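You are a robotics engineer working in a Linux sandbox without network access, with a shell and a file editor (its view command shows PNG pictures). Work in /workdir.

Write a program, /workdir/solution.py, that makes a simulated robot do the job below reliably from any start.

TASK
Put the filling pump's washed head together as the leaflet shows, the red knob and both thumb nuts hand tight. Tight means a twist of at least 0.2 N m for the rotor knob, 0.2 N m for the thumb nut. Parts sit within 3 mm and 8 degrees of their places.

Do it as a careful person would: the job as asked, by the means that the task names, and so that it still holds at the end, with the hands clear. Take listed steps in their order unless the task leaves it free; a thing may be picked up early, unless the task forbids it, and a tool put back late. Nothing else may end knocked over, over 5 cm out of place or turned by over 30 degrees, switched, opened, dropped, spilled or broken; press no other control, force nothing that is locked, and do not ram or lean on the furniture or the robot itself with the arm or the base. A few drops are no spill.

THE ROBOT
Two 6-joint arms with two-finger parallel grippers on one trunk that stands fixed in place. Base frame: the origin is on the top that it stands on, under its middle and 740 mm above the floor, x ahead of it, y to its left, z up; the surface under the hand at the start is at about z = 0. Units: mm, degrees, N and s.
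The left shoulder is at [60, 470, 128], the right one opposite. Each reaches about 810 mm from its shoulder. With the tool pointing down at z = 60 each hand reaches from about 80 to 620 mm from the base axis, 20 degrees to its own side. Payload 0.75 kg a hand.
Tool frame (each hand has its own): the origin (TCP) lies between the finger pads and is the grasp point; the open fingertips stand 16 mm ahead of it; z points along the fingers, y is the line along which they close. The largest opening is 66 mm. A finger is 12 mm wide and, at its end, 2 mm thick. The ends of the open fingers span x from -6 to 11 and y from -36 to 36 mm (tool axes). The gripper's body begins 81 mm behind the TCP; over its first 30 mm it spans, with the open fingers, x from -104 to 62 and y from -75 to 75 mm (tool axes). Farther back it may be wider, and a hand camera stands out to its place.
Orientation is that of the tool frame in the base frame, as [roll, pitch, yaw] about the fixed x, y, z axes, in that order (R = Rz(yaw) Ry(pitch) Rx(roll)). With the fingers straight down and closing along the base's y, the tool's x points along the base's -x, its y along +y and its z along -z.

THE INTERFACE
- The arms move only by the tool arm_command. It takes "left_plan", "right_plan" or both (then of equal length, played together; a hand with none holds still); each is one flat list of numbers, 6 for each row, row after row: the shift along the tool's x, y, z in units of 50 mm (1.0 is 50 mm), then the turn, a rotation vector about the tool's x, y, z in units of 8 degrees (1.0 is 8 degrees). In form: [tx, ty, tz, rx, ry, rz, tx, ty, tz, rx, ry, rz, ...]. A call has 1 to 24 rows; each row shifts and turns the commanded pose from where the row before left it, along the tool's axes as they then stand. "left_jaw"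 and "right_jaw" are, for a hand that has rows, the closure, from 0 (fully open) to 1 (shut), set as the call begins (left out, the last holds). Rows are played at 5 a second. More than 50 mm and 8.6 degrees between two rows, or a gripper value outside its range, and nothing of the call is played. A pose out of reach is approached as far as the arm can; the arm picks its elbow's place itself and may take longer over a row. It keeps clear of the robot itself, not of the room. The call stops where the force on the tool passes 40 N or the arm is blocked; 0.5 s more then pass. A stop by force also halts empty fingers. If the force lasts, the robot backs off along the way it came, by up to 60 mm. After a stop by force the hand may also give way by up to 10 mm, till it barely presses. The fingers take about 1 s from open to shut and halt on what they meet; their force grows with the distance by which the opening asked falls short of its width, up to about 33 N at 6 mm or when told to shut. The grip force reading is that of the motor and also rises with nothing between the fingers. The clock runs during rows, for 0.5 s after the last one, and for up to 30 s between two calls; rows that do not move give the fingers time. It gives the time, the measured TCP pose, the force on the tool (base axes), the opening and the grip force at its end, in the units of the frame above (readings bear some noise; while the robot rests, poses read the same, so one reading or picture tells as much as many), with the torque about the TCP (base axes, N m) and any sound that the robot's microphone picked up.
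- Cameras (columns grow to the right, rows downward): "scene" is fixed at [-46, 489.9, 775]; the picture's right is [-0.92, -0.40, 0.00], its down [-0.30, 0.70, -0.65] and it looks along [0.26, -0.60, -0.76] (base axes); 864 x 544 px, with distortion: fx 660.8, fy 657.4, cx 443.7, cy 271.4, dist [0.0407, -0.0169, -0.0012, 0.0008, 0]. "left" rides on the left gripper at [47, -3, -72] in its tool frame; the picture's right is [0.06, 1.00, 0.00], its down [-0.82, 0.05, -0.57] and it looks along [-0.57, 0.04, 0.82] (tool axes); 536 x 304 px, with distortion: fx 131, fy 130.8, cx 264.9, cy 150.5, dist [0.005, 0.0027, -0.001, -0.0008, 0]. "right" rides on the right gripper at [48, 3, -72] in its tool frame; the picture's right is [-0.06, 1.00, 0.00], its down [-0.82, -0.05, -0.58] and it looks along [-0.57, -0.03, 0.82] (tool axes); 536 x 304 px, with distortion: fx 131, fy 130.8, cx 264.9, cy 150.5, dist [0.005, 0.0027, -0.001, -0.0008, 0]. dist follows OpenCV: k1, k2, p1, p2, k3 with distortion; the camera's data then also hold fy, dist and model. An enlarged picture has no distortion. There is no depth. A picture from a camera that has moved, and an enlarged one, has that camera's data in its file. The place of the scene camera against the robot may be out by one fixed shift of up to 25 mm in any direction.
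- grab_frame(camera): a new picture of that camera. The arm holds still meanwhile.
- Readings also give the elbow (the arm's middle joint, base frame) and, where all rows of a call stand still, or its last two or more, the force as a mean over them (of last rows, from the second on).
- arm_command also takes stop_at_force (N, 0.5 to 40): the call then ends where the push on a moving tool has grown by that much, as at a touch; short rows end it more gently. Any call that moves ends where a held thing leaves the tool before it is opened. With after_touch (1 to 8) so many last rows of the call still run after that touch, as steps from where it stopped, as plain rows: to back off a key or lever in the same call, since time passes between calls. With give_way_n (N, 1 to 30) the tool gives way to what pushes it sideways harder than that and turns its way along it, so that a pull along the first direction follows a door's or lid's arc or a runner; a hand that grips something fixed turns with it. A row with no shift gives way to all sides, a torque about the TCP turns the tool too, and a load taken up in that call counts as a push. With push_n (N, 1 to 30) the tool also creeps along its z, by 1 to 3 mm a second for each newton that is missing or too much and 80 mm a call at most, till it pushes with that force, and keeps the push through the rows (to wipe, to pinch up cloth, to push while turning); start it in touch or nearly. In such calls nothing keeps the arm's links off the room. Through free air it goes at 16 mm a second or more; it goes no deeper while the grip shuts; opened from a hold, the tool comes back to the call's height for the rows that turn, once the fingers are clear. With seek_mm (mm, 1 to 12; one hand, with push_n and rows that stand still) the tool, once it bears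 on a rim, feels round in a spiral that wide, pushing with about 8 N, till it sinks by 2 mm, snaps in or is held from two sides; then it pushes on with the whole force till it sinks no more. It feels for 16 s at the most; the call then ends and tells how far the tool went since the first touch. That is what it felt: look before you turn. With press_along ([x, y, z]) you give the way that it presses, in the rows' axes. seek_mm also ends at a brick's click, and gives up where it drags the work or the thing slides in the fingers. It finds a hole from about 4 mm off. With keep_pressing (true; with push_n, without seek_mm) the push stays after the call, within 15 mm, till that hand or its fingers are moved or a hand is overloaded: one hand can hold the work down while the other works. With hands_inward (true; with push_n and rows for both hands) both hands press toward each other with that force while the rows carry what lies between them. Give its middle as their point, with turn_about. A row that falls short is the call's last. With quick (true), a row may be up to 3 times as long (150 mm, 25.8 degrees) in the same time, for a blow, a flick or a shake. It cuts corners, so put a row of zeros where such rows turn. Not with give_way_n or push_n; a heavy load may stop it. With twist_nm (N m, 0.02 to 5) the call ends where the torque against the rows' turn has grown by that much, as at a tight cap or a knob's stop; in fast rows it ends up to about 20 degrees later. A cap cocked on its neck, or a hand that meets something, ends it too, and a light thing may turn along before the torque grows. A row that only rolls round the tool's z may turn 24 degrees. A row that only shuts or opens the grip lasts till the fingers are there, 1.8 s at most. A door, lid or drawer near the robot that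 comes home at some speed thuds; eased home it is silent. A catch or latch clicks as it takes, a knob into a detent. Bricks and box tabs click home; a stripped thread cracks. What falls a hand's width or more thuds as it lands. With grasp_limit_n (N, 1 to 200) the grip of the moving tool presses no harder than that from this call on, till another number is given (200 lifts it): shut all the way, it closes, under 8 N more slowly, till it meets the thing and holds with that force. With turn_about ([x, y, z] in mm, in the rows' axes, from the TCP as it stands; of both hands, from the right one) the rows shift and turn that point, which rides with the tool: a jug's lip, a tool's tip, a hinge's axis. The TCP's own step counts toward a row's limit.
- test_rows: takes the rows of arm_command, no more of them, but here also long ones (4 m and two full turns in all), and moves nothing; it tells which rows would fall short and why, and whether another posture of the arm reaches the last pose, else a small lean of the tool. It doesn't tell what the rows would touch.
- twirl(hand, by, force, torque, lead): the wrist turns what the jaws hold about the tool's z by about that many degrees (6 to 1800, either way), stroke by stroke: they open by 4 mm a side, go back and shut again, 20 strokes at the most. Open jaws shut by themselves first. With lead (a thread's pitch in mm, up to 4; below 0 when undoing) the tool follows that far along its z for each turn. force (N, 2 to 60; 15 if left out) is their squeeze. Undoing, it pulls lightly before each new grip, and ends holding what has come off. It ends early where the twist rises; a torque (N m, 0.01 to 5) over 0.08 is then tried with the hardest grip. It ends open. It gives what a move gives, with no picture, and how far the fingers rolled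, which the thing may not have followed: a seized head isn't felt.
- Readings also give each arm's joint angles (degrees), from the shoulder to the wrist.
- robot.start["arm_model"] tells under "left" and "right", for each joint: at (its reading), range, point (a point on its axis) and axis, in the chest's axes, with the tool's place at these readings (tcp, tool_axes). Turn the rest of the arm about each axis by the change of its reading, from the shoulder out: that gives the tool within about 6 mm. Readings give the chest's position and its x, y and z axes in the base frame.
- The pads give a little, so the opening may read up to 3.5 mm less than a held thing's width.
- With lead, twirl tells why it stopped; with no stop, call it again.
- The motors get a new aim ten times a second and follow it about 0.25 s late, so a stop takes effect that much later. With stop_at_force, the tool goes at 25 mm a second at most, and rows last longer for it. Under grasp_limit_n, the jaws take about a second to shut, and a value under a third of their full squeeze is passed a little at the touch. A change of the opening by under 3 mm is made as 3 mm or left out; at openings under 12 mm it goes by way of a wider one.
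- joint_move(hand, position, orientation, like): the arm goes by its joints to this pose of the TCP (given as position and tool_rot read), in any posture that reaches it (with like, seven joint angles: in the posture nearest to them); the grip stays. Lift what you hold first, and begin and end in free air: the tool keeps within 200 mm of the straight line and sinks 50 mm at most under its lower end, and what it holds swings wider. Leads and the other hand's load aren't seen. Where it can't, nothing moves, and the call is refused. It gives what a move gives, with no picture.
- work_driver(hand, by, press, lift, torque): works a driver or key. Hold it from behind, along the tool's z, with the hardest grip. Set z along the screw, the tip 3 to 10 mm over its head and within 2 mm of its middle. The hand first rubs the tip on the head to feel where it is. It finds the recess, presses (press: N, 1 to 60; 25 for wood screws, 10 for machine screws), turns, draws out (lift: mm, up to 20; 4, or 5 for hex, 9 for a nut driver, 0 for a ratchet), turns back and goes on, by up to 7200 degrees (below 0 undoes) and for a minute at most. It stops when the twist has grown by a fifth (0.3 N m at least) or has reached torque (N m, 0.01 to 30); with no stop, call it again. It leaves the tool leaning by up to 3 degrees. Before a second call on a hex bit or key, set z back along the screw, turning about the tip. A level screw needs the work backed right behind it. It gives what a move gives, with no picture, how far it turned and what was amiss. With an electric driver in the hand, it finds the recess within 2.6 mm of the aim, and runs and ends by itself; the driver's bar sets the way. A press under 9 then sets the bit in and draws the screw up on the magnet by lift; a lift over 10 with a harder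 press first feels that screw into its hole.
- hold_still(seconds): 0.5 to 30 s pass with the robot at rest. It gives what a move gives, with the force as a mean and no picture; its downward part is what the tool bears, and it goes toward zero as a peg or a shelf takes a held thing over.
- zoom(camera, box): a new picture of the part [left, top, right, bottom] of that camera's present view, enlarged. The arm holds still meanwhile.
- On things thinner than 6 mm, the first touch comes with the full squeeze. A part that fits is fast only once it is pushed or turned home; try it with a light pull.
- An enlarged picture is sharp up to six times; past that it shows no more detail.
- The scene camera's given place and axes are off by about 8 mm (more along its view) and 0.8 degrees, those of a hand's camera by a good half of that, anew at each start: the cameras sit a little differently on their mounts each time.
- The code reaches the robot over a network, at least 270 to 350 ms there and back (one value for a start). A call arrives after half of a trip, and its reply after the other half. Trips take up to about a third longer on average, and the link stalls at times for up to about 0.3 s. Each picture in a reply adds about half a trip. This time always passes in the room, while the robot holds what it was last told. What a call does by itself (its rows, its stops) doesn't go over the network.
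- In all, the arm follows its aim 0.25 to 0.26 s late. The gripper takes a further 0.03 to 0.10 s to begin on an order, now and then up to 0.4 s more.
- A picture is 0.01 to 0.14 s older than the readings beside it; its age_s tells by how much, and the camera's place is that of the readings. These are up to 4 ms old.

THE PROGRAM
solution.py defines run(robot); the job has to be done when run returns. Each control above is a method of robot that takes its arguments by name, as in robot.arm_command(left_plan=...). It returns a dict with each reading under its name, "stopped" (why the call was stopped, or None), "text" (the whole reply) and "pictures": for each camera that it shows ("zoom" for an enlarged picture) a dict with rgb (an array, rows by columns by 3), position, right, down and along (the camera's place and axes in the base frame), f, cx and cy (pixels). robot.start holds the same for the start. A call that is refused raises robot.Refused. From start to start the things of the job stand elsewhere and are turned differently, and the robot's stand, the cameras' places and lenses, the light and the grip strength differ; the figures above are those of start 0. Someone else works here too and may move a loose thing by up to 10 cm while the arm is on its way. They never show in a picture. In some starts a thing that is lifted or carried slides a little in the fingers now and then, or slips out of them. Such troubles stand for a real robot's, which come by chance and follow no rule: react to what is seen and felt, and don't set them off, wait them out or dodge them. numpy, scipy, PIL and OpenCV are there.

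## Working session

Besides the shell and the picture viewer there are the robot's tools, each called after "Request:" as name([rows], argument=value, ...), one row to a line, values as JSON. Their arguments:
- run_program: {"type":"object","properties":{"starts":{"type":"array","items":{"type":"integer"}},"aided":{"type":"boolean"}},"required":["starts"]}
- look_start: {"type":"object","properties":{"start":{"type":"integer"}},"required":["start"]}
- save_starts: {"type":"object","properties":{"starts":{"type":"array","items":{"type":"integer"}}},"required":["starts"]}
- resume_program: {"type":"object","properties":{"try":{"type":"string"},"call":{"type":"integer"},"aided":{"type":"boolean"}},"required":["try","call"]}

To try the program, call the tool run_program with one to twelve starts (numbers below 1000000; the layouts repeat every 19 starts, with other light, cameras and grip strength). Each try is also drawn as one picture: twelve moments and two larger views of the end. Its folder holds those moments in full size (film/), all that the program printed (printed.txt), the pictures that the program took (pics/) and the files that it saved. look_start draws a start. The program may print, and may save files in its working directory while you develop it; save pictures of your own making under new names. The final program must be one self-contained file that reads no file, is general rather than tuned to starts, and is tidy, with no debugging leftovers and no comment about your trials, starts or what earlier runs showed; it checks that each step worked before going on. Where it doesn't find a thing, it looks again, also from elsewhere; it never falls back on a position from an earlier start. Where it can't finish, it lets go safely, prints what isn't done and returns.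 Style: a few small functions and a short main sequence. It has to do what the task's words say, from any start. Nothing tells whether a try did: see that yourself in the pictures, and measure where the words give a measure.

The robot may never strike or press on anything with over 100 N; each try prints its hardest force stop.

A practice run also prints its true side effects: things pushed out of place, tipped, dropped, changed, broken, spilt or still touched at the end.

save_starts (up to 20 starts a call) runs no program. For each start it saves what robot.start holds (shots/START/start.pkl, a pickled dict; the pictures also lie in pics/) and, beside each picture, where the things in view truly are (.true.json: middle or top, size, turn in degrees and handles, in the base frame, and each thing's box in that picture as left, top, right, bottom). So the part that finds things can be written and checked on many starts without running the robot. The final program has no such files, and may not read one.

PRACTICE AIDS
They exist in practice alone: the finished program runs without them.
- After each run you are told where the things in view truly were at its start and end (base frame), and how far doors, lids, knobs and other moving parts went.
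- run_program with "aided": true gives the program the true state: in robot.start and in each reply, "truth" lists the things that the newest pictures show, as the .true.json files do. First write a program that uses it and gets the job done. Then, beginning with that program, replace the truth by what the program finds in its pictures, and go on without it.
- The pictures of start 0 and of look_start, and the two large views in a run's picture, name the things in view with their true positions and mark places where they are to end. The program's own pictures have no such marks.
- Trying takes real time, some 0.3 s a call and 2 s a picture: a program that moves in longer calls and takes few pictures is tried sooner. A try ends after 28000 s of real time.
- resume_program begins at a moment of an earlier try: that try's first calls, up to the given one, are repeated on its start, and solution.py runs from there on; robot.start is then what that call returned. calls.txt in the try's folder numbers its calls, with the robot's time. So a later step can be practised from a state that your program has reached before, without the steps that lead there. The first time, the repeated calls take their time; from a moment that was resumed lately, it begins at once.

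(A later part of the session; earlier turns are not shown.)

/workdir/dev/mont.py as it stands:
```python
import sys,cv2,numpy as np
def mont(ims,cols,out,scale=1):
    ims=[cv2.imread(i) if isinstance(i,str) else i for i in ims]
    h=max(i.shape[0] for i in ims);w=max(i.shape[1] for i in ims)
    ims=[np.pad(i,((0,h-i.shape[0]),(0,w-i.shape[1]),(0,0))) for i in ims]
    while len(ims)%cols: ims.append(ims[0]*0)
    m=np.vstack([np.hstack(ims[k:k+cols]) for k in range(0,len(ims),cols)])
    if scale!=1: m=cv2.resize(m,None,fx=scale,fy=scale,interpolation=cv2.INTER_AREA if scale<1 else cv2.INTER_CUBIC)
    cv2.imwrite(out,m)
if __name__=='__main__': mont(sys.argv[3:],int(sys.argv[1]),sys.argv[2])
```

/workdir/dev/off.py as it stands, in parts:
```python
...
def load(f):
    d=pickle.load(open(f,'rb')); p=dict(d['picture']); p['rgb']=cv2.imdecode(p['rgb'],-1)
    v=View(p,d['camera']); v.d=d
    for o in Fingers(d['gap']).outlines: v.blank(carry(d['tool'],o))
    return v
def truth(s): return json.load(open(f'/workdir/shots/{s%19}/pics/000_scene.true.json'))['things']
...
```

```bash
cd /workdir; awk '/===== knob/{f=1} f' runs/020_start0/log.txt | cut -c1-260 | head -120
```

```text
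===== knob 558.8
  plan left 10 0.6 final
  #309 564.8  L=19 L_jaw=0.45 | [214.1, 123.3, 68.5] F [0.4, -1.2, 3.7] M [0.17, 0.19, 0.09] g 35.7 0.0  
  #310 565.9  L=1 L_jaw=0.45 | [212.8, 123.1, 56.3] F [0.4, -1.4, 4.3] M [0.32, 0.01, 0.0] g 35.7 0.0  
    v64 KNOB 0.70 at [210.3 122.5  17.2] tilt 0.7 yaw -0.1
  plan left 10 -0.0 final
  pick [210.3 122.5  17.2] 1 truth ([211.0, 123.0, 16.0], 0, -180.0)
  #312 569.0  L=5 L_jaw=0.45 | [212.9, 126.1, 39.5] F [-1.3, 0.0, 2.9] M [0.17, 0.03, -0.03] g 35.7 0.0  
  #313 570.1  L=1 | [212.5, 126.8, 32.0] F [0.6, -0.7, 4.9] M [0.25, 0.15, 0.05] g 35.7 0.2  
  #314 571.2  L=1 | [212.1, 127.4, 27.2] F [0.3, -1.1, 4.9] M [0.27, 0.14, -0.01] g 35.7 0.1  
  #315 572.7  L=2 grasp_limit_n=200 L_jaw=1.0 | [212.4, 127.1, 26.4] F [0.0, 0.3, 7.7] M [0.2, 0.2, -0.01] g 23.1 33.2  
  #316 574.3  L=3 | [213.2, 127.1, 62.1] F [0.4, -0.8, -7.4] M [-0.26, -0.08, 0.04] g 23.1 32.6  
    v65 KNOB 0.80 at [211.4 121.6  53.5] tilt 0.7 yaw -0.2
    held [ 0.6 -1.4  0.1] [-0.4 -0.2 -0. ] 23.1
  #318 577.6  L=9 | [223.3, -50.5, 166.3] F [2.5, -6.6, 2.8] M [0.19, 0.17, 0.04] g 23.1 33.2  
  #319 579.2  L=2 | [223.2, -49.7, 145.5] F [-2.7, 7.4, -0.6] M [-0.1, 0.05, -0.02] g 23.1 33.0  
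    v66 KNOB 0.71 at [219.8 -55.  135.5] tilt 1.8 yaw -4.0
    held [ 0.7 -1.7 -0.4] [ 1.4  0.3 -0. ] 23.1
    v66 Group 0.52 at [221.8 -55.5  91.3] tilt 0.3 yaw -94.0
    pump [-0.8 -0.2 -1.9] [ 0.3 -0.   0.2]
  #321 581.0  L=1 | [223.5, -49.1, 137.7] F [4.4, -17.5, 1.9] M [0.2, 0.2, 0.02] g 23.1 33.0  
    v67 KNOB 0.64 at [221.  -54.1 129.8] tilt 4.2 yaw -4.0
    held [ 0.8 -0.8  0.5] [ 0.5 -3.5  0.2] 23.1
    v67 Group 0.53 at [221.6 -55.8  90.7] tilt 0.3 yaw -93.8
    pump [-0.4 -0.3 -2.5] [ 0.3 -0.1  0.4]
  #323 582.8  L=1 | [227.7, -49.6, 134.3] F [-5.0, 14.4, -3.8] M [-0.18, -0.15, 0.02] g 23.1 33.3  
  #324 583.9  L=1 | [226.3, -50.4, 132.6] F [4.1, -8.3, 4.5] M [0.29, -0.02, 0.0] g 23.1 32.7  
  #325 585.0  L=1 | [226.0, -50.7, 132.5] F [1.7, -2.2, 0.1] M [-0.02, 0.01, -0.01] g 23.4 33.1  
  #326 586.1  L=1 | [225.8, -50.4, 132.5] F [3.7, -6.8, -4.5] M [-0.32, -0.16, 0.0] g 23.4 33.1  
  #327 587.2  L=1 | [226.0, -50.5, 133.4] F [1.4, 0.4, -6.4] M [-0.3, -0.22, 0.04] g 23.1 32.7  
    lined [ 1.7  0.1 12.2] turn [ 0.1 -0.2  0.2]
  #328 588.3  L=1 | [226.1, -50.2, 132.7] F [6.3, -15.7, 6.4] M [0.34, -0.06, 0.0] g 23.1 32.9  
  #329 589.5  L=1 | [226.3, -50.5, 132.7] F [-3.1, 9.3, 9.2] M [0.25, -0.11, 0.01] g 23.1 32.9  
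    lowered False [ 2.  -0.2 11.6] turn [-0.6 -0.3  0.2]
  #330 606.6  L=2 push_n=6 seek_mm=3 | [226.4, -50.8, 132.3] F [-0.2, 2.5, 10.3] M [-0.03, 0.01, 0.0] g 23.1 32.7  the left tool went since the first touch: [0.5, -0.3, -0.3]
  #331 607.7 joint hand=left position=[226.4, -50.8, 132.3] orientation=[-177.9, 9.9, 100.7] like=[71.0, 33.3, 0.0, 60.0, 3.6, 77.3, -9.1] | [226.4, -50.8, 132.3] F [-0.3, 1.4, 7.1] M [-0.07, -0.06, -0.02] g 23.1 33.5  
    SOUGHT [ 2.  -0.7 11.3] turn [-1.2  0.   0.2]
  #332 609.0  L=1 | [226.3, -51.1, 132.3] F [-2.7, 11.8, 3.3] M [-0.39, -0.06, 0.02] g 23.1 32.7  
  #333 610.0  L=1 | [226.3, -50.9, 132.2] F [1.9, -5.4, 17.9] M [0.39, -0.06, 0.03] g 23.1 32.9  
    lowered False [ 2.1 -0.6 11.1] turn [-0.8 -0.5  0.2]
  #334 611.4  L=2 | [225.5, -50.8, 139.8] F [2.5, -6.8, 4.3] M [0.26, 0.2, -0.01] g 23.1 33.0  
  #335 612.5  L=1 | [223.6, -50.2, 136.0] F [-5.0, 15.0, -4.5] M [-0.27, -0.18, 0.02] g 23.1 33.8  
    v68 KNOB 0.69 at [219.5 -56.1 127. ] tilt 4.0 yaw -3.8
    held [ 0.7 -2.3 -1. ] [ 2.4 -0.8  0.3] 23.1
    v68 Group 0.53 at [221.7 -55.4  91.7] tilt 0.4 yaw -93.4
    pump [-0.5 -0.1 -1.6] [ 0.4 -0.2  0.8]
  #337 614.4  L=1 | [223.3, -48.7, 136.6] F [6.2, -17.2, 2.2] M [0.13, 0.11, 0.01] g 23.1 32.5  
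    v69 KNOB 0.64 at [220.2 -53.9 128.7] tilt 3.3 yaw -2.9
    held [ 0.7 -1.3  0.1] [ 1.1 -3.7  0.5] 23.1
    v69 Group 0.51 at [221.7 -55.5  91.2] tilt 0.4 yaw -93.8
    pump [-0.5 -0.2 -2.1] [ 0.3 -0.1  0.4]
  #339 616.2  L=1 | [222.4, -49.8, 135.1] F [-5.1, 14.9, 0.1] M [-0.19, -0.19, 0.0] g 23.1 33.6  
  #340 617.3  L=1 | [223.1, -50.6, 135.0] F [3.6, -12.1, 8.1] M [0.28, 0.15, -0.01] g 23.1 33.1  
  #341 618.7  L=1 | [223.4, -50.2, 135.1] F [5.2, -16.7, 4.9] M [0.26, 0.14, -0.05] g 23.1 33.6  
  #342 619.8  L=1 | [223.8, -49.9, 135.1] F [-5.3, 11.7, 1.3] M [-0.28, -0.22, -0.03] g 23.1 32.8  
  #343 620.9  L=1 | [223.9, -50.0, 135.1] F [-4.1, 12.9, 1.4] M [-0.38, 0.0, 0.03] g 23.1 32.7  
    lined [-0.6 -0.5 13.2] turn [ 0.1 -0.1 -0.1]
  #344 622.1  L=1 | [224.2, -49.9, 134.8] F [2.6, -9.7, 7.5] M [0.24, 0.11, 0.01] g 23.1 32.6  
  #345 623.3  L=1 | [226.1, -50.6, 131.7] F [0.7, -1.9, 14.9] M [0.28, -0.04, 0.0] g 23.4 32.3  
    lowered False [ 1.8 -1.1  9.8] turn [-0.4 -0.5  0.3]
  #346 640.4  L=2 push_n=6 seek_mm=3 | [226.4, -51.0, 130.7] F [-7.8, 7.8, 1.2] M [-0.37, -0.25, 0.01] g 23.4 33.2  the left tool went since the first touch: [0.2, -0.5, -1.0]
  #347 641.5 joint hand=left position=[226.4, -51.0, 130.7] orientation=[-178.6, 9.9, 98.7] like=[71.2, 33.3, 0.0, 60.3, 3.2, 76.9, -10.8] | [226.4, -50.9, 130.6] F [-1.0, 2.5, 7.8] M [-0.04, -0.1, 0.0] g 23.4 33.3  
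    SOUGHT [ 2.1 -1.4  8.7] turn [-0.3 -0.8 -1.7]
  #348 642.8  L=1 | [226.4, -50.8, 130.5] F [2.6, -9.5, 8.4] M [0.32, -0.46, -0.08] g 23.4 33.3  
  #349 644.0  L=1 | [226.4, -50.7, 130.4] F [3.0, -6.1, 19.1] M [0.4, -0.31, -0.01] g 23.4 32.5  
    lowered False [ 2.1 -1.3  8.5] turn [-0.9 -0.6 -0.4]
  #350 645.2  L=2 | [223.4, -48.0, 134.1] F [-2.9, 7.1, -4.5] M [-0.24, -0.22, -0.06] g 23.4 33.0  
  #351 646.3  L=1 | [224.4, -48.0, 135.6] F [-5.2, 14.4, -4.0] M [-0.24, -0.22, -0.03] g 23.1 33.5  
    v70 KNOB 0.67 at [220.6 -54.1 127.9] tilt 3.3 yaw -4.1
    held [ 0.6 -2.2  0.2] [ 3.1 -1.9  0.2] 23.1
    v70 Group 0.49 at [218.6 -52.4  91. ] tilt 0.4 yaw -94.3
    pump [-3.5 -3.4 -2.3] [ 0.4 -0.1 -0.1]
  #353 648.2  L=1 | [222.8, -46.9, 131.0] F [9.0, -27.5, -4.1] M [0.1, -0.01, 0.04] g 23.4 33.0  
    v71 KNOB 0.62 at [218.2 -50.8 128. ] tilt 3.5 yaw -4.3
    held [ 0.8 -1.8  0.8] [ 3.7 -5.   0.1] 23.4
    v71 Group 0.51 at [218.6 -52.4  91. ] tilt 0.5 yaw -94.7
    pump [-3.4 -3.2 -2.2] [ 0.5 -0.2 -0.5]
  #355 650.1  L=1 | [218.8, -45.2, 133.8] F [-5.8, 15.3, 3.1] M [-0.18, -0.18, 0.04] g 23.1 33.3  
  #356 651.2  L=1 | [219.7, -45.9, 133.8] F [-5.9, 14.4, 2.1] M [-0.27, -0.2, 0.0] g 23.1 33.0  
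  #357 652.3  L=1 | [220.1, -46.4, 133.7] F [1.9, -6.9, 13.1] M [0.31, -0.01, 0.0] g 23.1 32.4  
  #358 653.4  L=1 | [220.2, -46.3, 133.6] F [4.8, -14.2, 7.7] M [-0.04, -0.1, 0.03] g 23.1 33.4  
  #359 654.5  L=1 | [220.3, -46.2, 133.7] F [-4.8, 12.8, 4.0] M [-0.36, 0.0, 0.06] g 23.1 32.8  
    lined [-1.1 -1.  13. ] turn [-0.2 -0.  -0. ]
  #360 655.6  L=1 | [220.6, -46.3, 133.5] F [1.8, -4.8, 18.2] M [0.3, 0.0, -0.01] g 23.1 33.3  
    lowered False [-0.8 -1.2 12.8] turn [-0.5 -0.  -0.2]
  #361 665.5  L=2 push_n=6 seek_mm=3 | [223.9, -47.2, 130.9] F [2.0, -3.5, 4.1] M [-0.16, -0.04, 0.03] g 23.1 33.1 STOP the left tool went since the first touch: [3.2, -0.6, -2.7] / stopped in row 2 (left hand): it sank and bears again, or is held from two sid
  #362 666.6 joint hand=left position=[223.9, -47.2, 130.9] orientation=[-175.9, 10.9, 99.8] like=[70.2, 31.8, 0.0, 63.1, 6.1, 75.2, -11.5] | [223.9, -47.1, 130.9] F [-0.6, 2.6, 7.7] M [-0.08, -0.07, 0.02] g 23.1 32.9  
    SOUGHT [ 2.3 -1.3 10.1] turn [ 0.7  0.4 -0.3]
  #363 667.7  L=1 | [223.2, -46.3, 130.7] F [8.5, -22.7, 2.2] M [0.13, 0.14, 0.02] g 23.1 32.6  
  #364 668.8  L=1 | [223.4, -46.3, 130.5] F [0.2, 2.9, 16.9] M [0.24, 0.0, 0.02] g 23.1 32.8  
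    lowered False [ 2.3 -1.1  9.8] turn [-0.9 -0.5  0.5]
  #365 670.1  L=2 | [223.0, -45.1, 136.6] F [-1.2, 4.7, -2.2] M [-0.27, -0.02, 0.04] g 23.1 32.6  
  TROUBLE the knob doesn't go on
  GIVE UP 23.1
  #366 671.3 joint hand=left position=[223.0, -45.1, 136.6] orientation=[-176.3, 11.8, 100.3] like=[70.4, 30.3, 0.0, 64.5, 5.8, 74.2, -10.8] | [223.0, -44.7, 133.0] F [0.6, -0.7, 3.1] M [-0.09, 0.04, -0.01] g 23.1 33.2  
  #367 674.6  L=12 | [208.9, 133.4, 49.9] F [0.9, -0.3, 2.8] M [0.22, 0.02, -0.11] g 23.1 33.2  
  #368 675.8  L=1 | [208.3, 134.1, 37.7] F [0.5, -0.6, 4.4] M [0.31, 0.1, -0.09] g 23.1 33.3  
    v72 KNOB 0.76 at [206.4 127.1  29.9] tilt 5.5 yaw 0.1
    held [ 0.6 -2.   1.3] [ 2.4 -0.3  0.2] 23.1
  #370 677.5  L=1 | [208.9, 131.2, 34.6] F [5.3, -9.2, -2.9] M [0.17, 0.18, 0.05] g 23.1 33.7  
  #371 678.6  L=1 | [209.6, 130.5, 24.8] F [-4.0, 7.1, 5.8] M [0.03, -0.1, -0.07] g 23.1 32.9  
  #372 680.9  L=2 grasp_limit_n=200 L_jaw=0.5 | [209.8, 130.2, 24.8] F [-1.1, 0.6, 0.8] M [0.17, 0.05, -0.04] g 33.0 0.1  
  #373 682.4  L=3 | [210.5, 131.9, 59.7] F [0.3, -0.2, -6.1] M [-0.28, -0.05, 0.06] g 33.0 0.0  
  #374 683.6 joint hand=left position=[210.5, 131.9, 59.7] orientation=[179.5, 10.2, 103.4] like=[65.2, 4.9, 0.0, 118.6, 2.1, 46.5, -12.7] | [210.3, 132.3, 58.9] F [-0.3, 0.3, 3.1] M [-0.17, -0.11, 0.04] g 33.0 0.1  
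  #375 684.8 joint hand=right position=[302.7, -401.0, 201.4] orientation=[-179.3, 0.3, 178.3] like=[16.4, -20.0, 0.0, 115.5, -0.7, 84.4, 18.2] | [302.2, -401.2, 199.2] F [-1.2, -0.1, 0.0] M [0.11, -0.21, 0.04] g 23.7 0.0  
  #376 685.9 joint hand=left position=[210.3, 132.3, 58.9] orientation=[179.5, 9.9, 103.4] like=[65.2, 5.0, 0.0, 118.6, 2.0, 46.6, -12.7] | [210.4, 132.9, 57.5] F [0.1, -0.6, 4.1] M [0.16, 0.1, 0.03] g 33.0 0.0  
  #377 687.4  L=2 grasp_limit_n=200 L_jaw=0.38 | [209.7, 133.8, 55.8] F [0.8, -2.6, 2.0] M [0.03, 0.03, 0.0] g 41.1 0.0  
  #378 688.9  L=3 | [210.9, 133.7, 96.7] F [0.4, -1.1, -6.4] M [-0.22, -0.16, -0.04] g 41.1 0.0  
  plan left 10 0.7 final
  #379 691.6  L=7 L_jaw=0.45 | [213.2, 126.5, 66.4] F [-0.3, 0.0, 4.1] M [0.17, -0.01, -0.04] g 36.0 0.1  
  #380 692.9  L=1 L_jaw=0.45 | [211.5, 127.2, 53.8] F [0.3, -1.1, 5.3] M [0.28, 0.07, -0.04] g 36.0 0.0  
    v73 KNOB 0.80 at [208.2 124.5  17.7] tilt 1.2 yaw -0.1
  plan left 10 -0.1 final
  pick [208.2 124.5  17.7] 1 truth ([209.0, 125.0, 16.0], 0, 172.0)
  #382 695.2  L=2 L_jaw=0.45 | [210.4, 129.2, 40.4] F [-0.1, -0.8, 3.8] M [0.25, 0.03, -0.02] g 36.0 0.0  
  #383 696.2  L=1 | [210.3, 129.6, 32.7] F [1.3, -2.0, 5.5] M [0.27, 0.14, 0.01] g 36.0 0.0  
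  #384 697.3  L=1 | [209.3, 129.6, 27.6] F [0.7, -0.8, 4.7] M [0.26, 0.15, -0.01] g 36.0 0.1  
  #385 698.8  L=2 grasp_limit_n=200 L_jaw=1.0 | [209.6, 129.3, 26.8] F [0.3, 0.0, 7.3] M [0.17, 0.2, 0.05] g 23.1 33.6  
  #386 700.4  L=3 | [209.1, 129.3, 62.2] F [0.2, -0.9, -6.5] M [-0.19, -0.16, -0.02] g 23.1 33.1  
    v74 KNOB 0.79 at [207.1 124.   52.7] tilt 0.5 yaw -0.6
```

```bash
cd /workdir; for s in 0 8 3 2 13 18; do echo start $s; grep -E "=====|    pump|SOUGHT|TROUBLE" runs/020_start$s/log.txt | cut -c1-100 | awk '{printf "%s;", $0} END{print ""}' | sed 's/  */ /g; s/=====/\n==/g' | cut -c1-700; done
```

```text
start 0

== rotor 151.9; pump [1.1 1. 0.6] [-0. -0.1 -0.3]; pump [1.3 0.6 1. ] [-0.1 -0.1 -0.3]; SOUGHT [ 0.7 -0.9 -0.5] turn [-0.3 0.2 0.1];
== roller 214.3; pump [-1.8 -0.6 0. ] [-0.4 0.4 0.1]; pump [-2.1 -0.8 -0. ] [-0.6 0.5 0. ];
== roller 289.2; TROUBLE the roller isn't seen in the hand; pump [0. 0. 0.] [0. 0. 0.]; pump [0. 0. 0.] [0. 0. 0.];
== roller 398.2; pump [-1. 0.1 1.1] [-0.2 0.1 -0. ]; pump [-0.9 -0. 1.2] [-0.2 0.1 -0. ];
== roller 477.9; pump [0. 0. 0.] [0. 0. 0.]; pump [0. 0. 0.] [0. 0. 0.];
== disc 516.0; pump [0.9 0.1 1.4] [-0.2 0.1 -0.2]; pump [ 0.6 -0.1 1. ] [-0.3 0.2 -0.1];
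== knob 558.8; pump [-0.8 -0.2 -1.9] [ 0.3 -0. 0.2]; pump [-0.4 -0.3 -2.5] [ 0.3 -0.1 0.4]; SOUGHT [ 2. -0.7 11.3] turn [-1.2 0. 0.2]; pump [-0.5 -0.1 -1.6] [ 0.4 -0.2 0.8]; pump [-0.5 -0.2 -2.1] [ 0.3 -0.1 0.4]; SOUGHT [ 2.1 -1.4 8.7] turn [-0.3 -0.8 -1.7]; pump [-3.5 -3.4 -2.3] [ 0.4 -0.1 -0.1]; pump [-3.4 -3.2 -2.2] [ 0.5 -0.2 -0.5]; SOUGHT [ 2.3 -1.3 10.1] turn [ 0.7 0.4 -0.3]; TROUBLE the knob doesn't go on; pump [-3.9 -3.7 -1.6] [ 0.2 -0. -0.5]; pump [-3.3 -3.6 -2.3] [ 0.3 -0.2 -1.2]; SOUGHT [ 0.9 0.1 10.4] turn [-1.4 -0.5 -1.3]; pump [-5.1 -3.3 -2.6] [ 0.2 -0.2 -0.9]; pump [-5.2 -3.6 -2.2] [ 0.1 -0.2 -0.9]; SOUGHT [ 1.9 -1.2 9.9] turn [-0.4 0.4 -1.5]; pump [-7.5 -6.1 -1.9] [ 0.3 -0.3 
start 8

== rotor 150.7; pump [-0.8 0.9 -0.1] [0.2 0.1 0. ]; pump [-0.6 1.1 0.4] [0.2 0.1 0. ];
== roller 196.3; pump [-1.1 -0.4 -0.8] [-0.3 0.1 -0. ]; pump [-0.8 -0.8 -0.8] [-0.5 0.1 0. ];
== roller 231.4; pump [-0.1 -0.1 -0.1] [-0.2 0.1 -0.2]; pump [-0.3 -0.6 0.1] [-0.4 0.2 -0.1];
== roller 264.4; pump [ 1. -1.3 -0.6] [-0.5 -0.2 0.7]; pump [ 1.1 -1.7 -0.6] [-0.7 -0.4 0.7];
== roller 301.1; pump [ 0. -0. 0.] [0. 0. 0.]; pump [ 0.3 -0.1 -1.4] [-0.1 0.4 1.4];
== disc 346.5; pump [-0.5 0.1 0.2] [-0.2 -0.1 -0.4]; pump [-0.5 0. -0.4] [-0.3 -0. -0.4];
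== knob 384.4; pump [ 0. -0. 0.] [0. 0. 0.]; pump [ 0.8 0.1 -0.3] [ 0.3 -0. 0.5]; SOUGHT [-1. -0.5 7.3] turn [-0.4 -0.5 -0. ]; TROUBLE the knob doesn't sit in its place; pump [ 0.1 1. -0.5] [0.4 0.2 0.5]; pump [-0.2 0.9 -0.8] [0.6 0.3 0.5]; SOUGHT [-1.1 -0.3 7.6] turn [ 0. -0.4 0.5]; TROUBLE the knob doesn't sit in its place; pump [-1.4 1.8 -0.8] [0.5 0.4 0.3]; pump [-1.8 2.3 -1. ] [0.7 0.6 0.3]; SOUGHT [-0.5 -0.4 7. ] turn [ 0.1 -2.2 -1.2]; TROUBLE the knob doesn't sit in its place; pump [-1.3 1.8 -0.5] [0.5 0.4 0.3]; pump [-1.7 2.1 -0.8] [0.7 0.7 0.5]; TROUBLE the knob doesn't sit in its place; pump [-2. 2.1 -0.6] [0.5 0.5 0.2]; pump [-2.5 2.5 -0.8] [0.7 0.7 0.3]; TROUBLE the knob doesn't 
start 3

== rotor 149.5; pump [ 1.4 -0.4 -0.1] [-0.1 -0. 0.3]; pump [ 1.6 -0.1 0. ] [-0.1 -0. 0.1];
== roller 201.3; pump [-3. -0.6 0.6] [-0.1 0.2 0.6]; pump [-3.2 -0.4 0.6] [0.1 0.2 0.7]; SOUGHT [ 0.3 -1. 0.5] turn [ 0.2 -0.1 0.3];
== roller 240.1; pump [0. 0. 0.] [0. 0. 0.]; pump [0. 0. 0.] [0. 0. 0.];
== roller 280.8; pump [-1.2 0.3 1.2] [ 0.2 0.1 -0.1]; pump [-1.4 0.8 0.8] [ 0.3 0.2 -0. ];
== roller 315.9; pump [0.7 0.5 0.6] [ 0.2 -0.1 -0. ]; pump [0.9 0. 0.5] [ 0.2 -0.1 -0. ];
== disc 361.6; pump [0.9 0.1 0.9] [ 0. 0.2 -0.1]; pump [0.9 0.1 0.8] [-0. 0.2 -0.1];
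== knob 398.7; pump [-2.1 0.6 -2.1] [ 0.2 0. -1.4]; pump [-2.1 0.6 -2.1] [ 0.2 0. -1.4]; TROUBLE stopped in row 1 (right hand): the force on the tool passed its limit at 40 N (the reading; pump [0. 0. 0.] [0. 0. 0.]; pump [0. 0. 0.] [0. 0. 0.]; SOUGHT [ 1.5 -2. 6.8] turn [-0.4 1.2 1.1];
== track 636.6; pump [ 0.4 -1.2 -2.6] [-0.1 -0. 0.2]; pump [ 0. -1.4 -3.3] [-0.1 0.1 0.3]; SOUGHT [ 1. 7.2 37.7] turn [1.7 1.1 1.2]; pump [-0.1 -1.3 -3.2] [-0.1 0.1 0.3]; pump [-0.1 -1.3 -2.8] [-0. 0.1 0.4]; SOUGHT [0.8 1. 2.1] turn [0.3 0.9 0.9]; TROUBLE the track doesn't sit in its place; pump [0. 0. 0.] [0. 0. 0.]; pump [0. 0. 0.] [0. 0. 0.]; SOUGHT [ 1.2 0.6 36.3] turn [-0. 0.6 0. ]; pump [0. 0. 0.] [0. 0. 0.]; pump [0. 0. 0.] [0. 0. 0.]; SOUGHT [ 1.6 5. 42.2] turn [0.8 0.6 1.4]; pump [0. 0. 0.] [0. 0. 0.]; pump [ 0.1 0. -0.1] [-0. 0. 0.];
== cover 847.0; pump [ 0.2 -1.3 1.3] [-0.4 -0. 0.4]; pump [ 0.2 -1.8 1.6] [-0.5 -0.1 0.7];
== thumb nut 879.0; pump [ 3. -0.2 -0.1] [-0.1 0.3 0.5]; pump [ 3. -0.4 0.2] [-0.1 0.3 0.6];
== thumb nut 1075.8; pump [0. 0. 0.] [0. 0. 0.]; pump [0. 0. 0.] [0. 0. 0.]; SOUGHT [-0.8 3.6 8.6] turn [2. 0.7 0.3]; TROUBLE the thumb nut doesn't sit in its place; pump [ 3.3 1.5 -0.4] [0.1 0.3 0.2]; pump [ 3.7 1.1 -0.9] [0.1 0.3 0.1];
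start 2

== rotor 154.8; pump [ 0.1 -0.8 0.3] [-0.2 0. -0.2]; pump [-0.1 -1.1 0.3] [-0.3 0. -0.2];
== roller 213.0; pump [-0.3 -0. -0.5] [ 0.4 0.1 -0.1]; pump [-0.5 0.3 -0.2] [ 0.6 0.2 -0.1];
== roller 253.3; pump [-1.3 0.2 1.4] [0.1 0.3 0. ]; pump [-1.5 0.6 1. ] [0.1 0.5 0.1];
== roller 319.9; pump [-0.7 0.4 -0. ] [-0.1 -0.1 0.1]; pump [-0.7 -0. 0.1] [-0.2 -0.1 0.1];
== roller 355.6; pump [0.4 0.2 0.5] [ 0.5 -0.4 -0.1]; pump [0.7 0.2 0.3] [ 0.5 -0.6 -0.1];
== disc 397.7; pump [-0.2 1. 0.1] [ 0.7 -0. 0. ]; pump [-0.3 1.6 0.1] [ 1. -0. 0.];
== knob 432.9; pump [-0.8 1.3 0.2] [ 0. 0.2 -0.4]; pump [-1.1 1.1 0.1] [ 0. 0.3 -0.4];
== track 653.3; TROUBLE the track wasn't caught; TROUBLE the track isn't where it was; pump [0. 0. 0.] [0. 0. 0.]; pump [0. 0. 0.] [0. 0. 0.];
== cover 733.0; pump [ 0.6 -0.4 0.2] [-0.1 0. -0.3]; pump [ 0.7 -0.1 -0. ] [-0.1 0. -0.3];
== thumb nut 767.0; pump [ 0.1 -1.6 0.5] [-0.2 -0.1 -0.3]; pump [-0.3 -1.9 0.4] [-0.3 -0. -0.3];
== thumb nut 967.4; pump [-0.7 -0.3 1.2] [-0.1 0.1 0.1]; pump [-1. -0.6 1.4] [-0.3 0.2 0. ];
start 13

== rotor 148.6; pump [-0.5 0.1 -0.2] [ 0. 0.1 -0.2]; pump [-0.7 0.3 -0.2] [ 0.1 0.2 -0.2];
== roller 201.0; pump [1. 0.3 0.1] [ 0.1 -0.4 -0.2]; pump [1. 0.3 0.4] [ 0.1 -0.6 -0.3];
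== roller 236.1; pump [ 0.8 -0.3 0. ] [-0.2 -0.3 -0. ]; pump [ 1. -0.5 0.2] [-0.3 -0.3 -0. ];
== roller 270.5; pump [ 1.6 -0.1 -0.3] [-0.1 -0.5 0.3]; pump [ 2.3 -0. 0.1] [ 0.1 -0.8 0.4];
== roller 307.9; pump [0.4 0.1 0.5] [ 0.1 -0.1 0.2]; pump [ 0.5 -0.1 0.4] [ 0.1 -0.1 0.1];
== disc 377.6; pump [ 0.3 -0.3 0.7] [-0.2 -0.3 -0.3]; pump [ 0.5 -0.3 0.2] [ 0. -0.4 -0.7];
== knob 415.0; pump [ 0.2 -0.6 0.8] [-0.5 -0.1 0.8]; pump [ 0.9 -1.5 1.1] [-0.9 -0.2 1. ];
== track 590.2; pump [0. 0. 0.] [0. 0. 0.]; pump [0. 0. 0.] [0. 0. 0.];
== cover 641.5; pump [-0.1 0.3 -0.6] [ 0.2 -0.1 0. ]; pump [ 0.4 -0.2 -0.5] [-0. -0.1 -0. ];
== thumb nut 675.7; pump [-1.8 -0.4 1.5] [0.2 0.3 0.1]; pump [-1.8 -0.4 1.5] [0.2 0.3 0.1];
== thumb nut 862.5; pump [0. 0. 0.] [0. 0. 0.]; pump [0. 0. 0.] [0. 0. 0.]; SOUGHT [1.5 1.9 5.5] turn [0.2 0.2 0.1];
start 18

== rotor 156.1; pump [-0.4 -0.2 -0.2] [-0. 0.2 -0.1]; pump [-1. -0.4 -1.1] [-0. 0.4 -0.2];
== roller 200.7; TROUBLE the roller isn't where it was; pump [-1. 0.7 -1.1] [0.3 0.4 0.1]; pump [-1.1 0.7 -1.2] [0.3 0.6 0.1];
== roller 244.3; pump [ 1.1 0.8 -0.5] [ 0.4 -0.4 -0.1]; pump [ 1.6 0.8 -0.4] [ 0.5 -0.6 -0.1];
== roller 276.1; pump [ 1. 0.8 -0.5] [ 0.2 -0.3 0.4]; pump [ 0.8 0.6 -0.6] [ 0.2 -0.3 0.4];
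== roller 309.3; pump [ 0.3 -0.1 1.4] [-0.1 0.1 1. ]; pump [ 0.6 -0.3 1. ] [-0.3 0. 1.1];
== disc 346.9; pump [ 0.8 1. -0.7] [ 0.2 -0.3 0.1]; pump [ 1.4 1. -0.1] [ 0.3 -0.4 0. ];
== knob 380.7; TROUBLE the knob isn't where it was; TROUBLE no good grip on the knob; TROUBLE the knob isn't where it was; TROUBLE no good grip on the knob; TROUBLE the knob isn't where it was; TROUBLE no good grip on the knob; TROUBLE the knob couldn't be fitted;
```

```bash
cd /workdir; python3 dev/mont.py 2 /tmp/m.png runs/020_start0/v065.jpg runs/020_start0/v066.jpg runs/020_start0/v067.jpg runs/020_start0/v069.jpg; python3 -c "
import cv2; print(cv2.imread('/tmp/m.png').shape)"; cat dev/off.py
```

```text
(612, 1072, 3)
import sys,pickle,glob,time,json; sys.path.insert(0,'/workdir/dev')
from main import *
import main
from mont import mont
np.set_printoptions(suppress=True, linewidth=220, precision=1)
NAMES={'pump rotor':ROTOR,'pump roller':ROLLER,'rotor disc':DISC,'rotor knob':KNOB,'tube track':TRACK,'pump cover':COVER,'thumb nut':NUT}
def load(f):
    d=pickle.load(open(f,'rb')); p=dict(d['picture']); p['rgb']=cv2.imdecode(p['rgb'],-1)
    v=View(p,d['camera']); v.d=d
    for o in Fingers(d['gap']).outlines: v.blank(carry(d['tool'],o))
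    return v
def truth(s): return json.load(open(f'/workdir/shots/{s%19}/pics/000_scene.true.json'))['things']
def draw(v,items,s=1):
    im=cv2.resize(v.rgb[:,:,::-1],None,fx=s,fy=s,interpolation=cv2.INTER_CUBIC)
    for model,X in items:
        for u in v.contour(model,X)[1]: cv2.circle(im,tuple((((u+.5)*s-.5)*16).astype(int).tolist()),9,(0,255,255),-1,cv2.LINE_AA,4)
    return im
def tguesses(t):
    k=NAMES[t['name']]; c=np.array(t['centre']); base=pose(c,UP*t['yaw'])@pose(-k.model.middle)
    if t['tilt']<2: return [base]
    if t['tilt']>80: return [pose(c,UP*a)@about('x',90)@pose(-k.model.middle) for a in range(0,360,15)]
    return [moved(base,turn=t['tilt']*np.array([np.cos(a),np.sin(a),0]),pivot=c) for a in np.arange(12)*np.pi/6]
```

View /tmp/m.png

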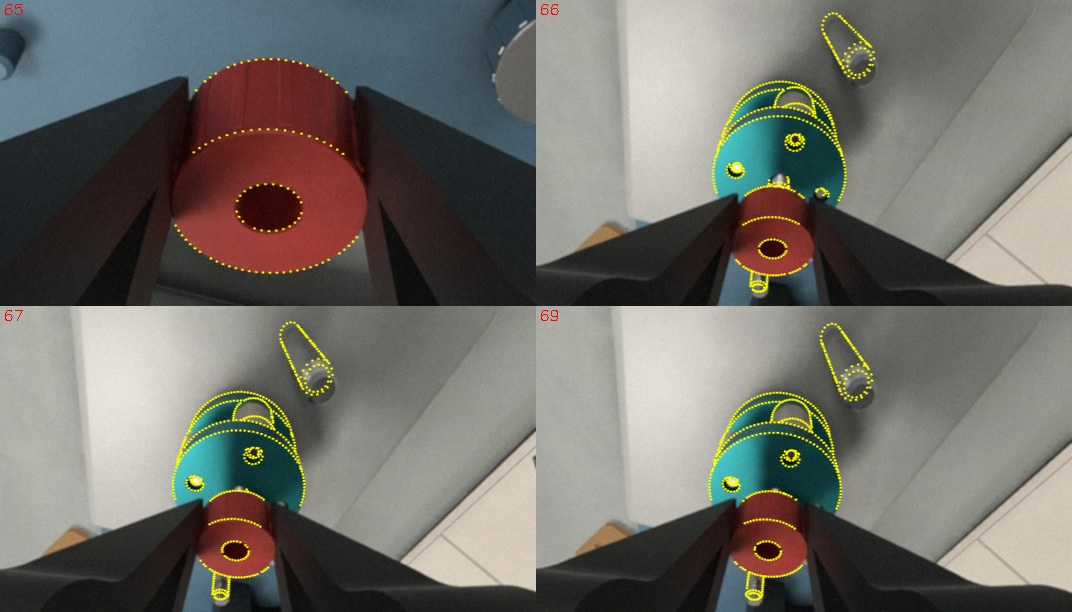

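```bash
cd /workdir; cat > /tmp/a.py <<'E'
import sys; sys.path.insert(0,'/workdir/dev')
from off import *
for s in (0,2,3,8,13,18):
    fs=sorted(glob.glob(f'/workdir/runs/020_start{s}/v*.pkl'))
    d=pickle.load(open(fs[-1],'rb'))
    print(s,[(t['name'].split()[-1],t['centre'],t['size']) for t in d['truth'] if 'board' not in t['name'] and 'leaf' not in t['name']])
E
python3 /tmp/a.py | cut -c1-900
```

```text
Traceback (most recent call last):
  File "/tmp/a.py", line 6, in <module>
    print(s,[(t['name'].split()[-1],t['centre'],t['size']) for t in d['truth'] if 'board' not in t['name'] and 'leaf' not in t['name']])
                                                ~^^^^^^^^
KeyError: 'size'
```

```bash
cd /workdir; cat > /tmp/a.py <<'E'
import sys; sys.path.insert(0,'/workdir/dev')
from off import *
import json
names={}
for s in range(19):
    for t in truth(s):
        names.setdefault(t['name'],set()).add(tuple(t['size']))
for k,v in names.items(): print(k,v)
print(truth(0)[0])
E
python3 /tmp/a.py | cut -c1-600; cat runs/020_start0/printed.txt | head -40; ls runs/020_start0 | grep -v '^v'
```

```text
trying again: the roller isn't seen in the hand
trying again: the knob doesn't go on
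trying again: the knob doesn't go on
trying again: the knob doesn't sit in its place
trying again: the knob doesn't sit in its place
trying again: the knob doesn't sit in its place
trying again: the knob doesn't sit in its place
the knob couldn't be fitted; not done: knob, track, cover, thumb nut, thumb nut
calls.txt
ck_0.pkl
ck_1.pkl
ck_2.pkl
ck_3.pkl
ck_4.pkl
ck_5.pkl
ck_6.pkl
film
film.png
log.txt
pics
printed.txt
solution.pyTraceback (most recent call last):
  File "/tmp/a.py", line 7, in <module>
    names.setdefault(t['name'],set()).add(tuple(t['size']))
                                                ~^^^^^^^^
KeyError: 'size'
```

```bash
cd /workdir; cat > /tmp/a.py <<'E'
import sys; sys.path.insert(0,'/workdir/dev')
from off import *
print(truth(0)[0]); 
names={}
for s in range(19):
    for t in truth(s):
        k=[k for k in t if 'size' in k]
        names.setdefault(t['name'],set()).add(str([t[x] for x in k]))
for k,v in names.items(): print(k,v)
for s in (0,2,3,8,13,18):
    fs=sorted(glob.glob(f'/workdir/runs/020_start{s}/v*.pkl'))
    d=pickle.load(open(fs[-1],'rb'))
    print(s,[(t['name'].split()[-1],t['centre']) for t in d['truth'] if 'board' not in t['name'] and 'leaf' not in t['name']])
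E
python3 /tmp/a.py | cut -c1-600
```

```text
{'name': 'filling pump', 'centre': [224.0, -56.0, 62.0], 'size': [170.0, 160.0, 124.0], 'yaw': -94.0, 'tilt': 0, 'foot_top_z': [0.0, 124.0], 'box': [336, 205, 491, 349]}
filling pump {'[[170.0, 160.0, 124.0]]'}
pump rotor {'[[54.0, 54.0, 39.0]]'}
pump roller {'[[17.0, 17.0, 20.0]]'}
rotor disc {'[[54.0, 53.0, 9.0]]'}
tube track {'[[124.0, 78.0, 46.0]]'}
pump cover {'[[124.0, 82.0, 25.0]]'}
rotor knob {'[[26.0, 26.0, 20.0]]'}
thumb nut {'[[26.0, 26.0, 14.0]]'}
rotor parts board {'[[190.0, 210.0, 16.0]]'}
filling pump leaflet {'[[420.0, 193.0, 265.0]]'}
teal t-shirt {'[]'}
track parts board {'[[190.0, 230.0, 6.0]]'}
green t-shirt {'[]'}
0 [('pump', [219.0, -48.0, 62.0]), ('rotor', [218.0, -48.0, 84.0]), ('roller', [221.0, -29.0, 86.0]), ('roller', [216.0, -66.0, 86.0]), ('roller', [236.0, -50.0, 86.0]), ('roller', [200.0, -45.0, 86.0]), ('disc', [218.0, -47.0, 101.0]), ('track', [305.0, -282.0, 29.0]), ('cover', [118.0, -265.0, 18.0]), ('knob', [225.0, -65.0, 116.0]), ('nut', [208.0, 268.0, 8.0]), ('nut', [265.0, 132.0, 13.0]), ('t-shirt', [493.0, 378.0, 44.0])]
2 [('pump', [221.0, -60.0, 62.0]), ('rotor', [222.0, -60.0, 84.0]), ('roller', [203.0, -61.0, 86.0]), ('roller', [221.0, -41.0, 86.0]), ('roller', [240.0, -58.0, 86.0]), ('roller', [223.0, -78.0, 86.0]), ('disc', [222.0, -59.0, 101.0]), ('track', [250.0, -57.0, 85.0]), ('cover', [226.0, -60.0, 120.0]), ('knob', [221.0, -60.0, 116.0]), ('nut', [231.0, -109.0, 120.0]), ('nut', [224.0, -9.0, 120.0]), ('t-shirt', [481.0, -494.0, 46.0])]
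3 [('pump', [229.0, -55.0, 62.0]), ('rotor', [229.0, -54.0, 84.0]), ('roller', [211.0, -53.0, 86.0]), ('roller', [248.0, -55.0, 86.0]), ('roller', [228.0, -72.0, 86.0]), ('roller', [230.0, -36.0, 86.0]), ('disc', [229.0, -54.0, 101.0]), ('track', [258.0, -55.0, 85.0]), ('cover', [234.0, -54.0, 120.0]), ('knob', [229.0, -55.0, 116.0]), ('nut', [233.0, -105.0, 120.0]), ('nut', [237.0, -5.0, 120.0]), ('t-shirt', [481.0, -494.0, 46.0])]
8 [('pump', [338.0, 8.0, 62.0]), ('rotor', [338.0, 7.0, 84.0]), ('roller', [340.0, 25.0, 86.0]), ('roller', [356.0, 5.0, 86.0]), ('roller', [320.0, 9.0, 86.0]), ('roller', [336.0, -11.0, 86.0]), ('disc', [338.0, 7.0, 101.0]), ('track', [404.0, -215.0, 29.0]), ('cover', [253.0, -258.0, 19.0]), ('knob', [338.0, 8.0, 123.0]), ('nut', [316.0, 229.0, 13.0]), ('nut', [303.0, 152.0, 13.0]), ('t-shirt', [581.0, -444.0, 46.0])]
13 [('pump', [198.0, -45.0, 62.0]), ('rotor', [198.0, -44.0, 84.0]), ('roller', [180.0, -43.0, 86.0]), ('roller', [217.0, -45.0, 86.0]), ('roller', [197.0, -62.0, 86.0]), ('roller', [199.0, -26.0, 86.0]), ('disc', [198.0, -44.0, 101.0]), ('track', [169.0, -42.0, 85.0]), ('cover', [193.0, -45.0, 120.0]), ('knob', [198.0, -45.0, 116.0]), ('nut', [195.0, 6.0, 120.0]), ('nut', [189.0, -94.0, 120.0]), ('t-shirt', [443.0, 377.0, 44.0])]
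18 [('pump', [183.0, 2.0, 62.0]), ('rotor', [183.0, 2.0, 84.0]), ('roller', [201.0, 4.0, 86.0]), ('roller', [180.0, 20.0, 86.0]), ('roller', [185.0, -16.0, 86.0]), ('roller', [165.0, -1.0, 86.0]), ('disc', [183.0, 1.0, 101.0]), ('track', [304.0, -204.0, 29.0]), ('cover', [163.0, -288.0, 19.0]), ('knob', [320.0, 11.0, 30.0]), ('nut', [217.0, 215.0, 13.0]), ('nut', [184.0, 151.0, 13.0]), ('t-shirt', [481.0, -444.0, 46.0])]
```

```bash
cd /workdir; awk '/===== knob/{f=1} f' runs/020_start8/log.txt | cut -c1-150 | head -52; for s in 0 2 3 8 13 18; do python3 - <<E
import pickle,glob
d=pickle.load(open(sorted(glob.glob('/workdir/runs/020_start$s/v*.pkl'))[-1],'rb'))
print($s,[(t['name'].split()[-1],t['yaw']) for t in d['truth'] if t['name'].split()[-1] in ('pump','rotor','disc','track','cover')])
E
done
```

```text
===== knob 384.4
  plan left 10 0.6 final
  #220 389.1  L=15 L_jaw=0.45 | [253.1, 229.2, 69.8] F [1.2, -0.1, 3.6] M [0.06, 0.17, 0.07] g 35.5 0.0  
  #221 390.2  L=1 L_jaw=0.45 | [252.4, 229.9, 57.5] F [0.5, -0.7, 3.0] M [0.12, 0.19, 0.06] g 35.5 0.0  
    v52 KNOB 0.75 at [258.6 223.4  17.3] tilt 1.3 yaw -0.2
  plan left 10 -0.0 final
  pick [258.6 223.4  17.3] 1 truth ([254.0, 227.0, 16.0], 0, 77.0)
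  #223 392.8  L=4 L_jaw=0.45 | [254.7, 226.6, 41.1] F [-0.6, -1.6, 4.0] M [0.18, 0.12, 0.11] g 35.5 0.1  
  #224 394.0  L=1 | [254.1, 226.6, 32.6] F [0.9, -0.6, 3.2] M [0.18, 0.13, 0.08] g 35.5 0.1  
  #225 395.1  L=1 | [254.0, 226.8, 27.4] F [1.0, -1.1, 4.6] M [0.17, 0.16, 0.12] g 35.5 0.1  
  #226 396.5  L=2 grasp_limit_n=200 L_jaw=1.0 | [253.5, 226.6, 27.0] F [0.8, -0.6, 5.4] M [0.14, 0.15, 0.12] g 23.5 33.1  
  #227 397.9  L=3 | [255.1, 224.8, 65.4] F [1.0, -1.4, -6.7] M [-0.19, -0.14, -0.11] g 23.3 33.0  
    v53 KNOB 0.81 at [259.3 221.9  56.2] tilt 0.6 yaw 0.1
    held [0.2 0.2 1.5] [-0.3 -0.1  0. ] 23.3
  #229 401.9  L=13 | [338.1, 6.2, 167.6] F [6.9, -11.0, 2.8] M [0.07, 0.13, 0.03] g 23.0 33.3  
  #230 403.1  L=2 | [336.8, 5.5, 150.4] F [0.5, -1.1, 4.0] M [0.28, 0.07, 0.0] g 23.0 33.2  
    v54 KNOB 0.72 at [341.4   3.6 140.8] tilt 0.9 yaw -65.4
    held [-0.6  0.   2. ] [-0.6  1.1  0. ] 23.0
    v54 Group 0.40 at [344.2   3.7  96.7] tilt 0.0 yaw -5.4
    pump [ 0. -0.  0.] [0. 0. 0.]
  #232 404.9  L=1 | [340.2, 4.8, 140.4] F [7.8, -13.0, 0.9] M [0.17, 0.21, -0.01] g 23.0 33.3  
    v55 KNOB 0.71 at [345.3   2.8 130.9] tilt 1.8 yaw -65.6
    held [-0.4  0.1  1.7] [-0.9 -0.9 -0.1] 23.0
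    v55 Group 0.53 at [345.3   2.4  92.9] tilt 0.3 yaw -5.0
    pump [ 0.8  0.1 -0.3] [ 0.3 -0.   0.5]
  #234 406.6  L=1 | [339.9, 4.0, 141.2] F [-8.0, 13.4, -3.9] M [-0.26, -0.04, -0.04] g 23.0 32.7  
  #235 407.6  L=1 | [341.0, 1.8, 138.2] F [-7.9, 12.3, -3.8] M [-0.25, -0.09, 0.01] g 23.0 33.0  
  #236 408.6  L=1 | [341.1, 2.9, 137.9] F [8.5, -16.9, -0.2] M [-0.18, -0.16, -0.01] g 23.0 33.0  
  #237 409.6  L=1 | [339.9, 4.9, 137.7] F [10.6, -17.0, 0.9] M [0.25, 0.1, 0.01] g 23.0 33.5  
  #238 410.6  L=1 | [340.9, 2.6, 138.6] F [-4.8, 8.7, -1.0] M [0.25, 0.09, -0.03] g 23.0 33.0  
    lined [ 1.2 -0.  13.3] turn [-0.1 -0.5  0.2]
  #239 411.7  L=1 | [341.1, 3.1, 135.8] F [0.2, -0.3, 6.6] M [0.12, 0.17, 0.02] g 23.0 33.2  
  #240 412.7  L=1 | [341.0, 3.2, 135.8] F [6.4, -11.8, 9.0] M [0.29, 0.11, 0.01] g 23.0 33.1  
  #241 413.7  L=1 | [341.2, 3.2, 135.7] F [0.3, -0.4, 14.2] M [0.35, 0.19, 0.02] g 23.0 32.9  
    lowered False [ 1.   0.4 10.4] turn [-0.3 -0.8  0.2]
  #242 424.8  L=2 push_n=6 seek_mm=3 | [339.6, 4.6, 132.6] F [3.4, -7.3, 3.8] M [0.04, 0.01, 0.04] g 23.0 32.3 STOP the left tool went since the first
  #243 425.9 joint hand=left position=[339.6, 4.6, 132.6] orientation=[177.8, 9.1, 115.8] like=[59.5, 32.5, 0.0, 61.2, -1.5, 77.0, -4.4] | [339.6, 4.6
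    SOUGHT [-1.  -0.5  7.3] turn [-0.4 -0.5 -0. ]
  #244 426.9  L=1 | [339.7, 4.4, 132.7] F [-8.9, 15.0, 4.4] M [-0.34, 0.18, -0.02] g 23.0 33.7  
  #245 427.9  L=1 | [339.6, 4.5, 132.6] F [0.8, -3.1, 16.0] M [0.37, 0.33, 0.03] g 23.0 33.1  
    lowered True [-1.1 -0.5  7.2] turn [-0.1 -0.1  0.2]
  #246 430.1  L=2 grasp_limit_n=200 L_jaw=0.5 | [340.0, 4.5, 132.6] F [3.0, -3.5, 1.9] M [0.21, 0.24, 0.01] g 33.1 0.0  
  #247 431.4  L=2 | [340.8, 4.5, 156.7] F [-6.3, 9.9, -3.8] M [-0.24, -0.06, -0.04] g 33.1 0.1  
  #248 432.5 joint hand=left position=[340.8, 4.5, 156.7] orientation=[177.2, 8.7, 115.9] like=[59.7, 32.9, 0.0, 55.8, -2.1, 82.4, -4.1] | [340.7, 4.8
    v56 KNOB 0.61 at [343.8   3.9 123.2] tilt 3.0 yaw -64.9
  #250 435.7  L=9 | [331.0, 19.6, 191.0] F [7.3, -12.4, 4.0] M [0.18, 0.09, 0.01] g 33.1 0.1  
  #251 436.8  L=1 | [330.7, 20.4, 194.7] F [8.0, -13.4, 2.0] M [0.03, -0.04, 0.02] g 33.1 0.0  
    v57 KNOB 0.74 at [343.3   3.9 123.8] tilt 1.9 yaw -65.0
  #253 438.6  L=1 | [331.5, 20.6, 197.4] F [2.2, -2.8, -5.4] M [-0.23, -0.01, 0.02] g 33.1 0.0  
  TROUBLE the knob doesn't sit in its place
  #254 439.6 joint hand=right position=[295.0, -396.5, 200.4] orientation=[177.8, -1.5, 178.4] like=[15.2, -20.6, 0.0, 116.3, 2.6, 85.2, 16.6] | [293.
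  #255 440.7 joint hand=left position=[331.5, 20.6, 197.4] orientation=[-171.4, 12.3, 163.2] like=[59.6, 23.4, 0.0, 64.6, -2.0, 77.2, 42.0] | [331.2, 
0 [('pump', -98.0), ('rotor', -8.0), ('disc', -98.0), ('track', 176.0), ('cover', 144.0)]
2 [('pump', -86.0), ('rotor', -177.0), ('disc', -177.0), ('track', -87.0), ('cover', -87.0)]
3 [('pump', -92.0), ('rotor', -93.0), ('disc', 87.0), ('track', -92.0), ('cover', -92.0)]
8 [('pump', -6.0), ('rotor', 84.0), ('disc', -6.0), ('track', -90.0), ('cover', 176.0)]
13 [('pump', 87.0), ('rotor', -94.0), ('disc', -4.0), ('track', 87.0), ('cover', 87.0)]
18 [('pump', -173.0), ('rotor', -173.0), ('disc', 7.0), ('track', -90.0), ('cover', 146.0)]
```

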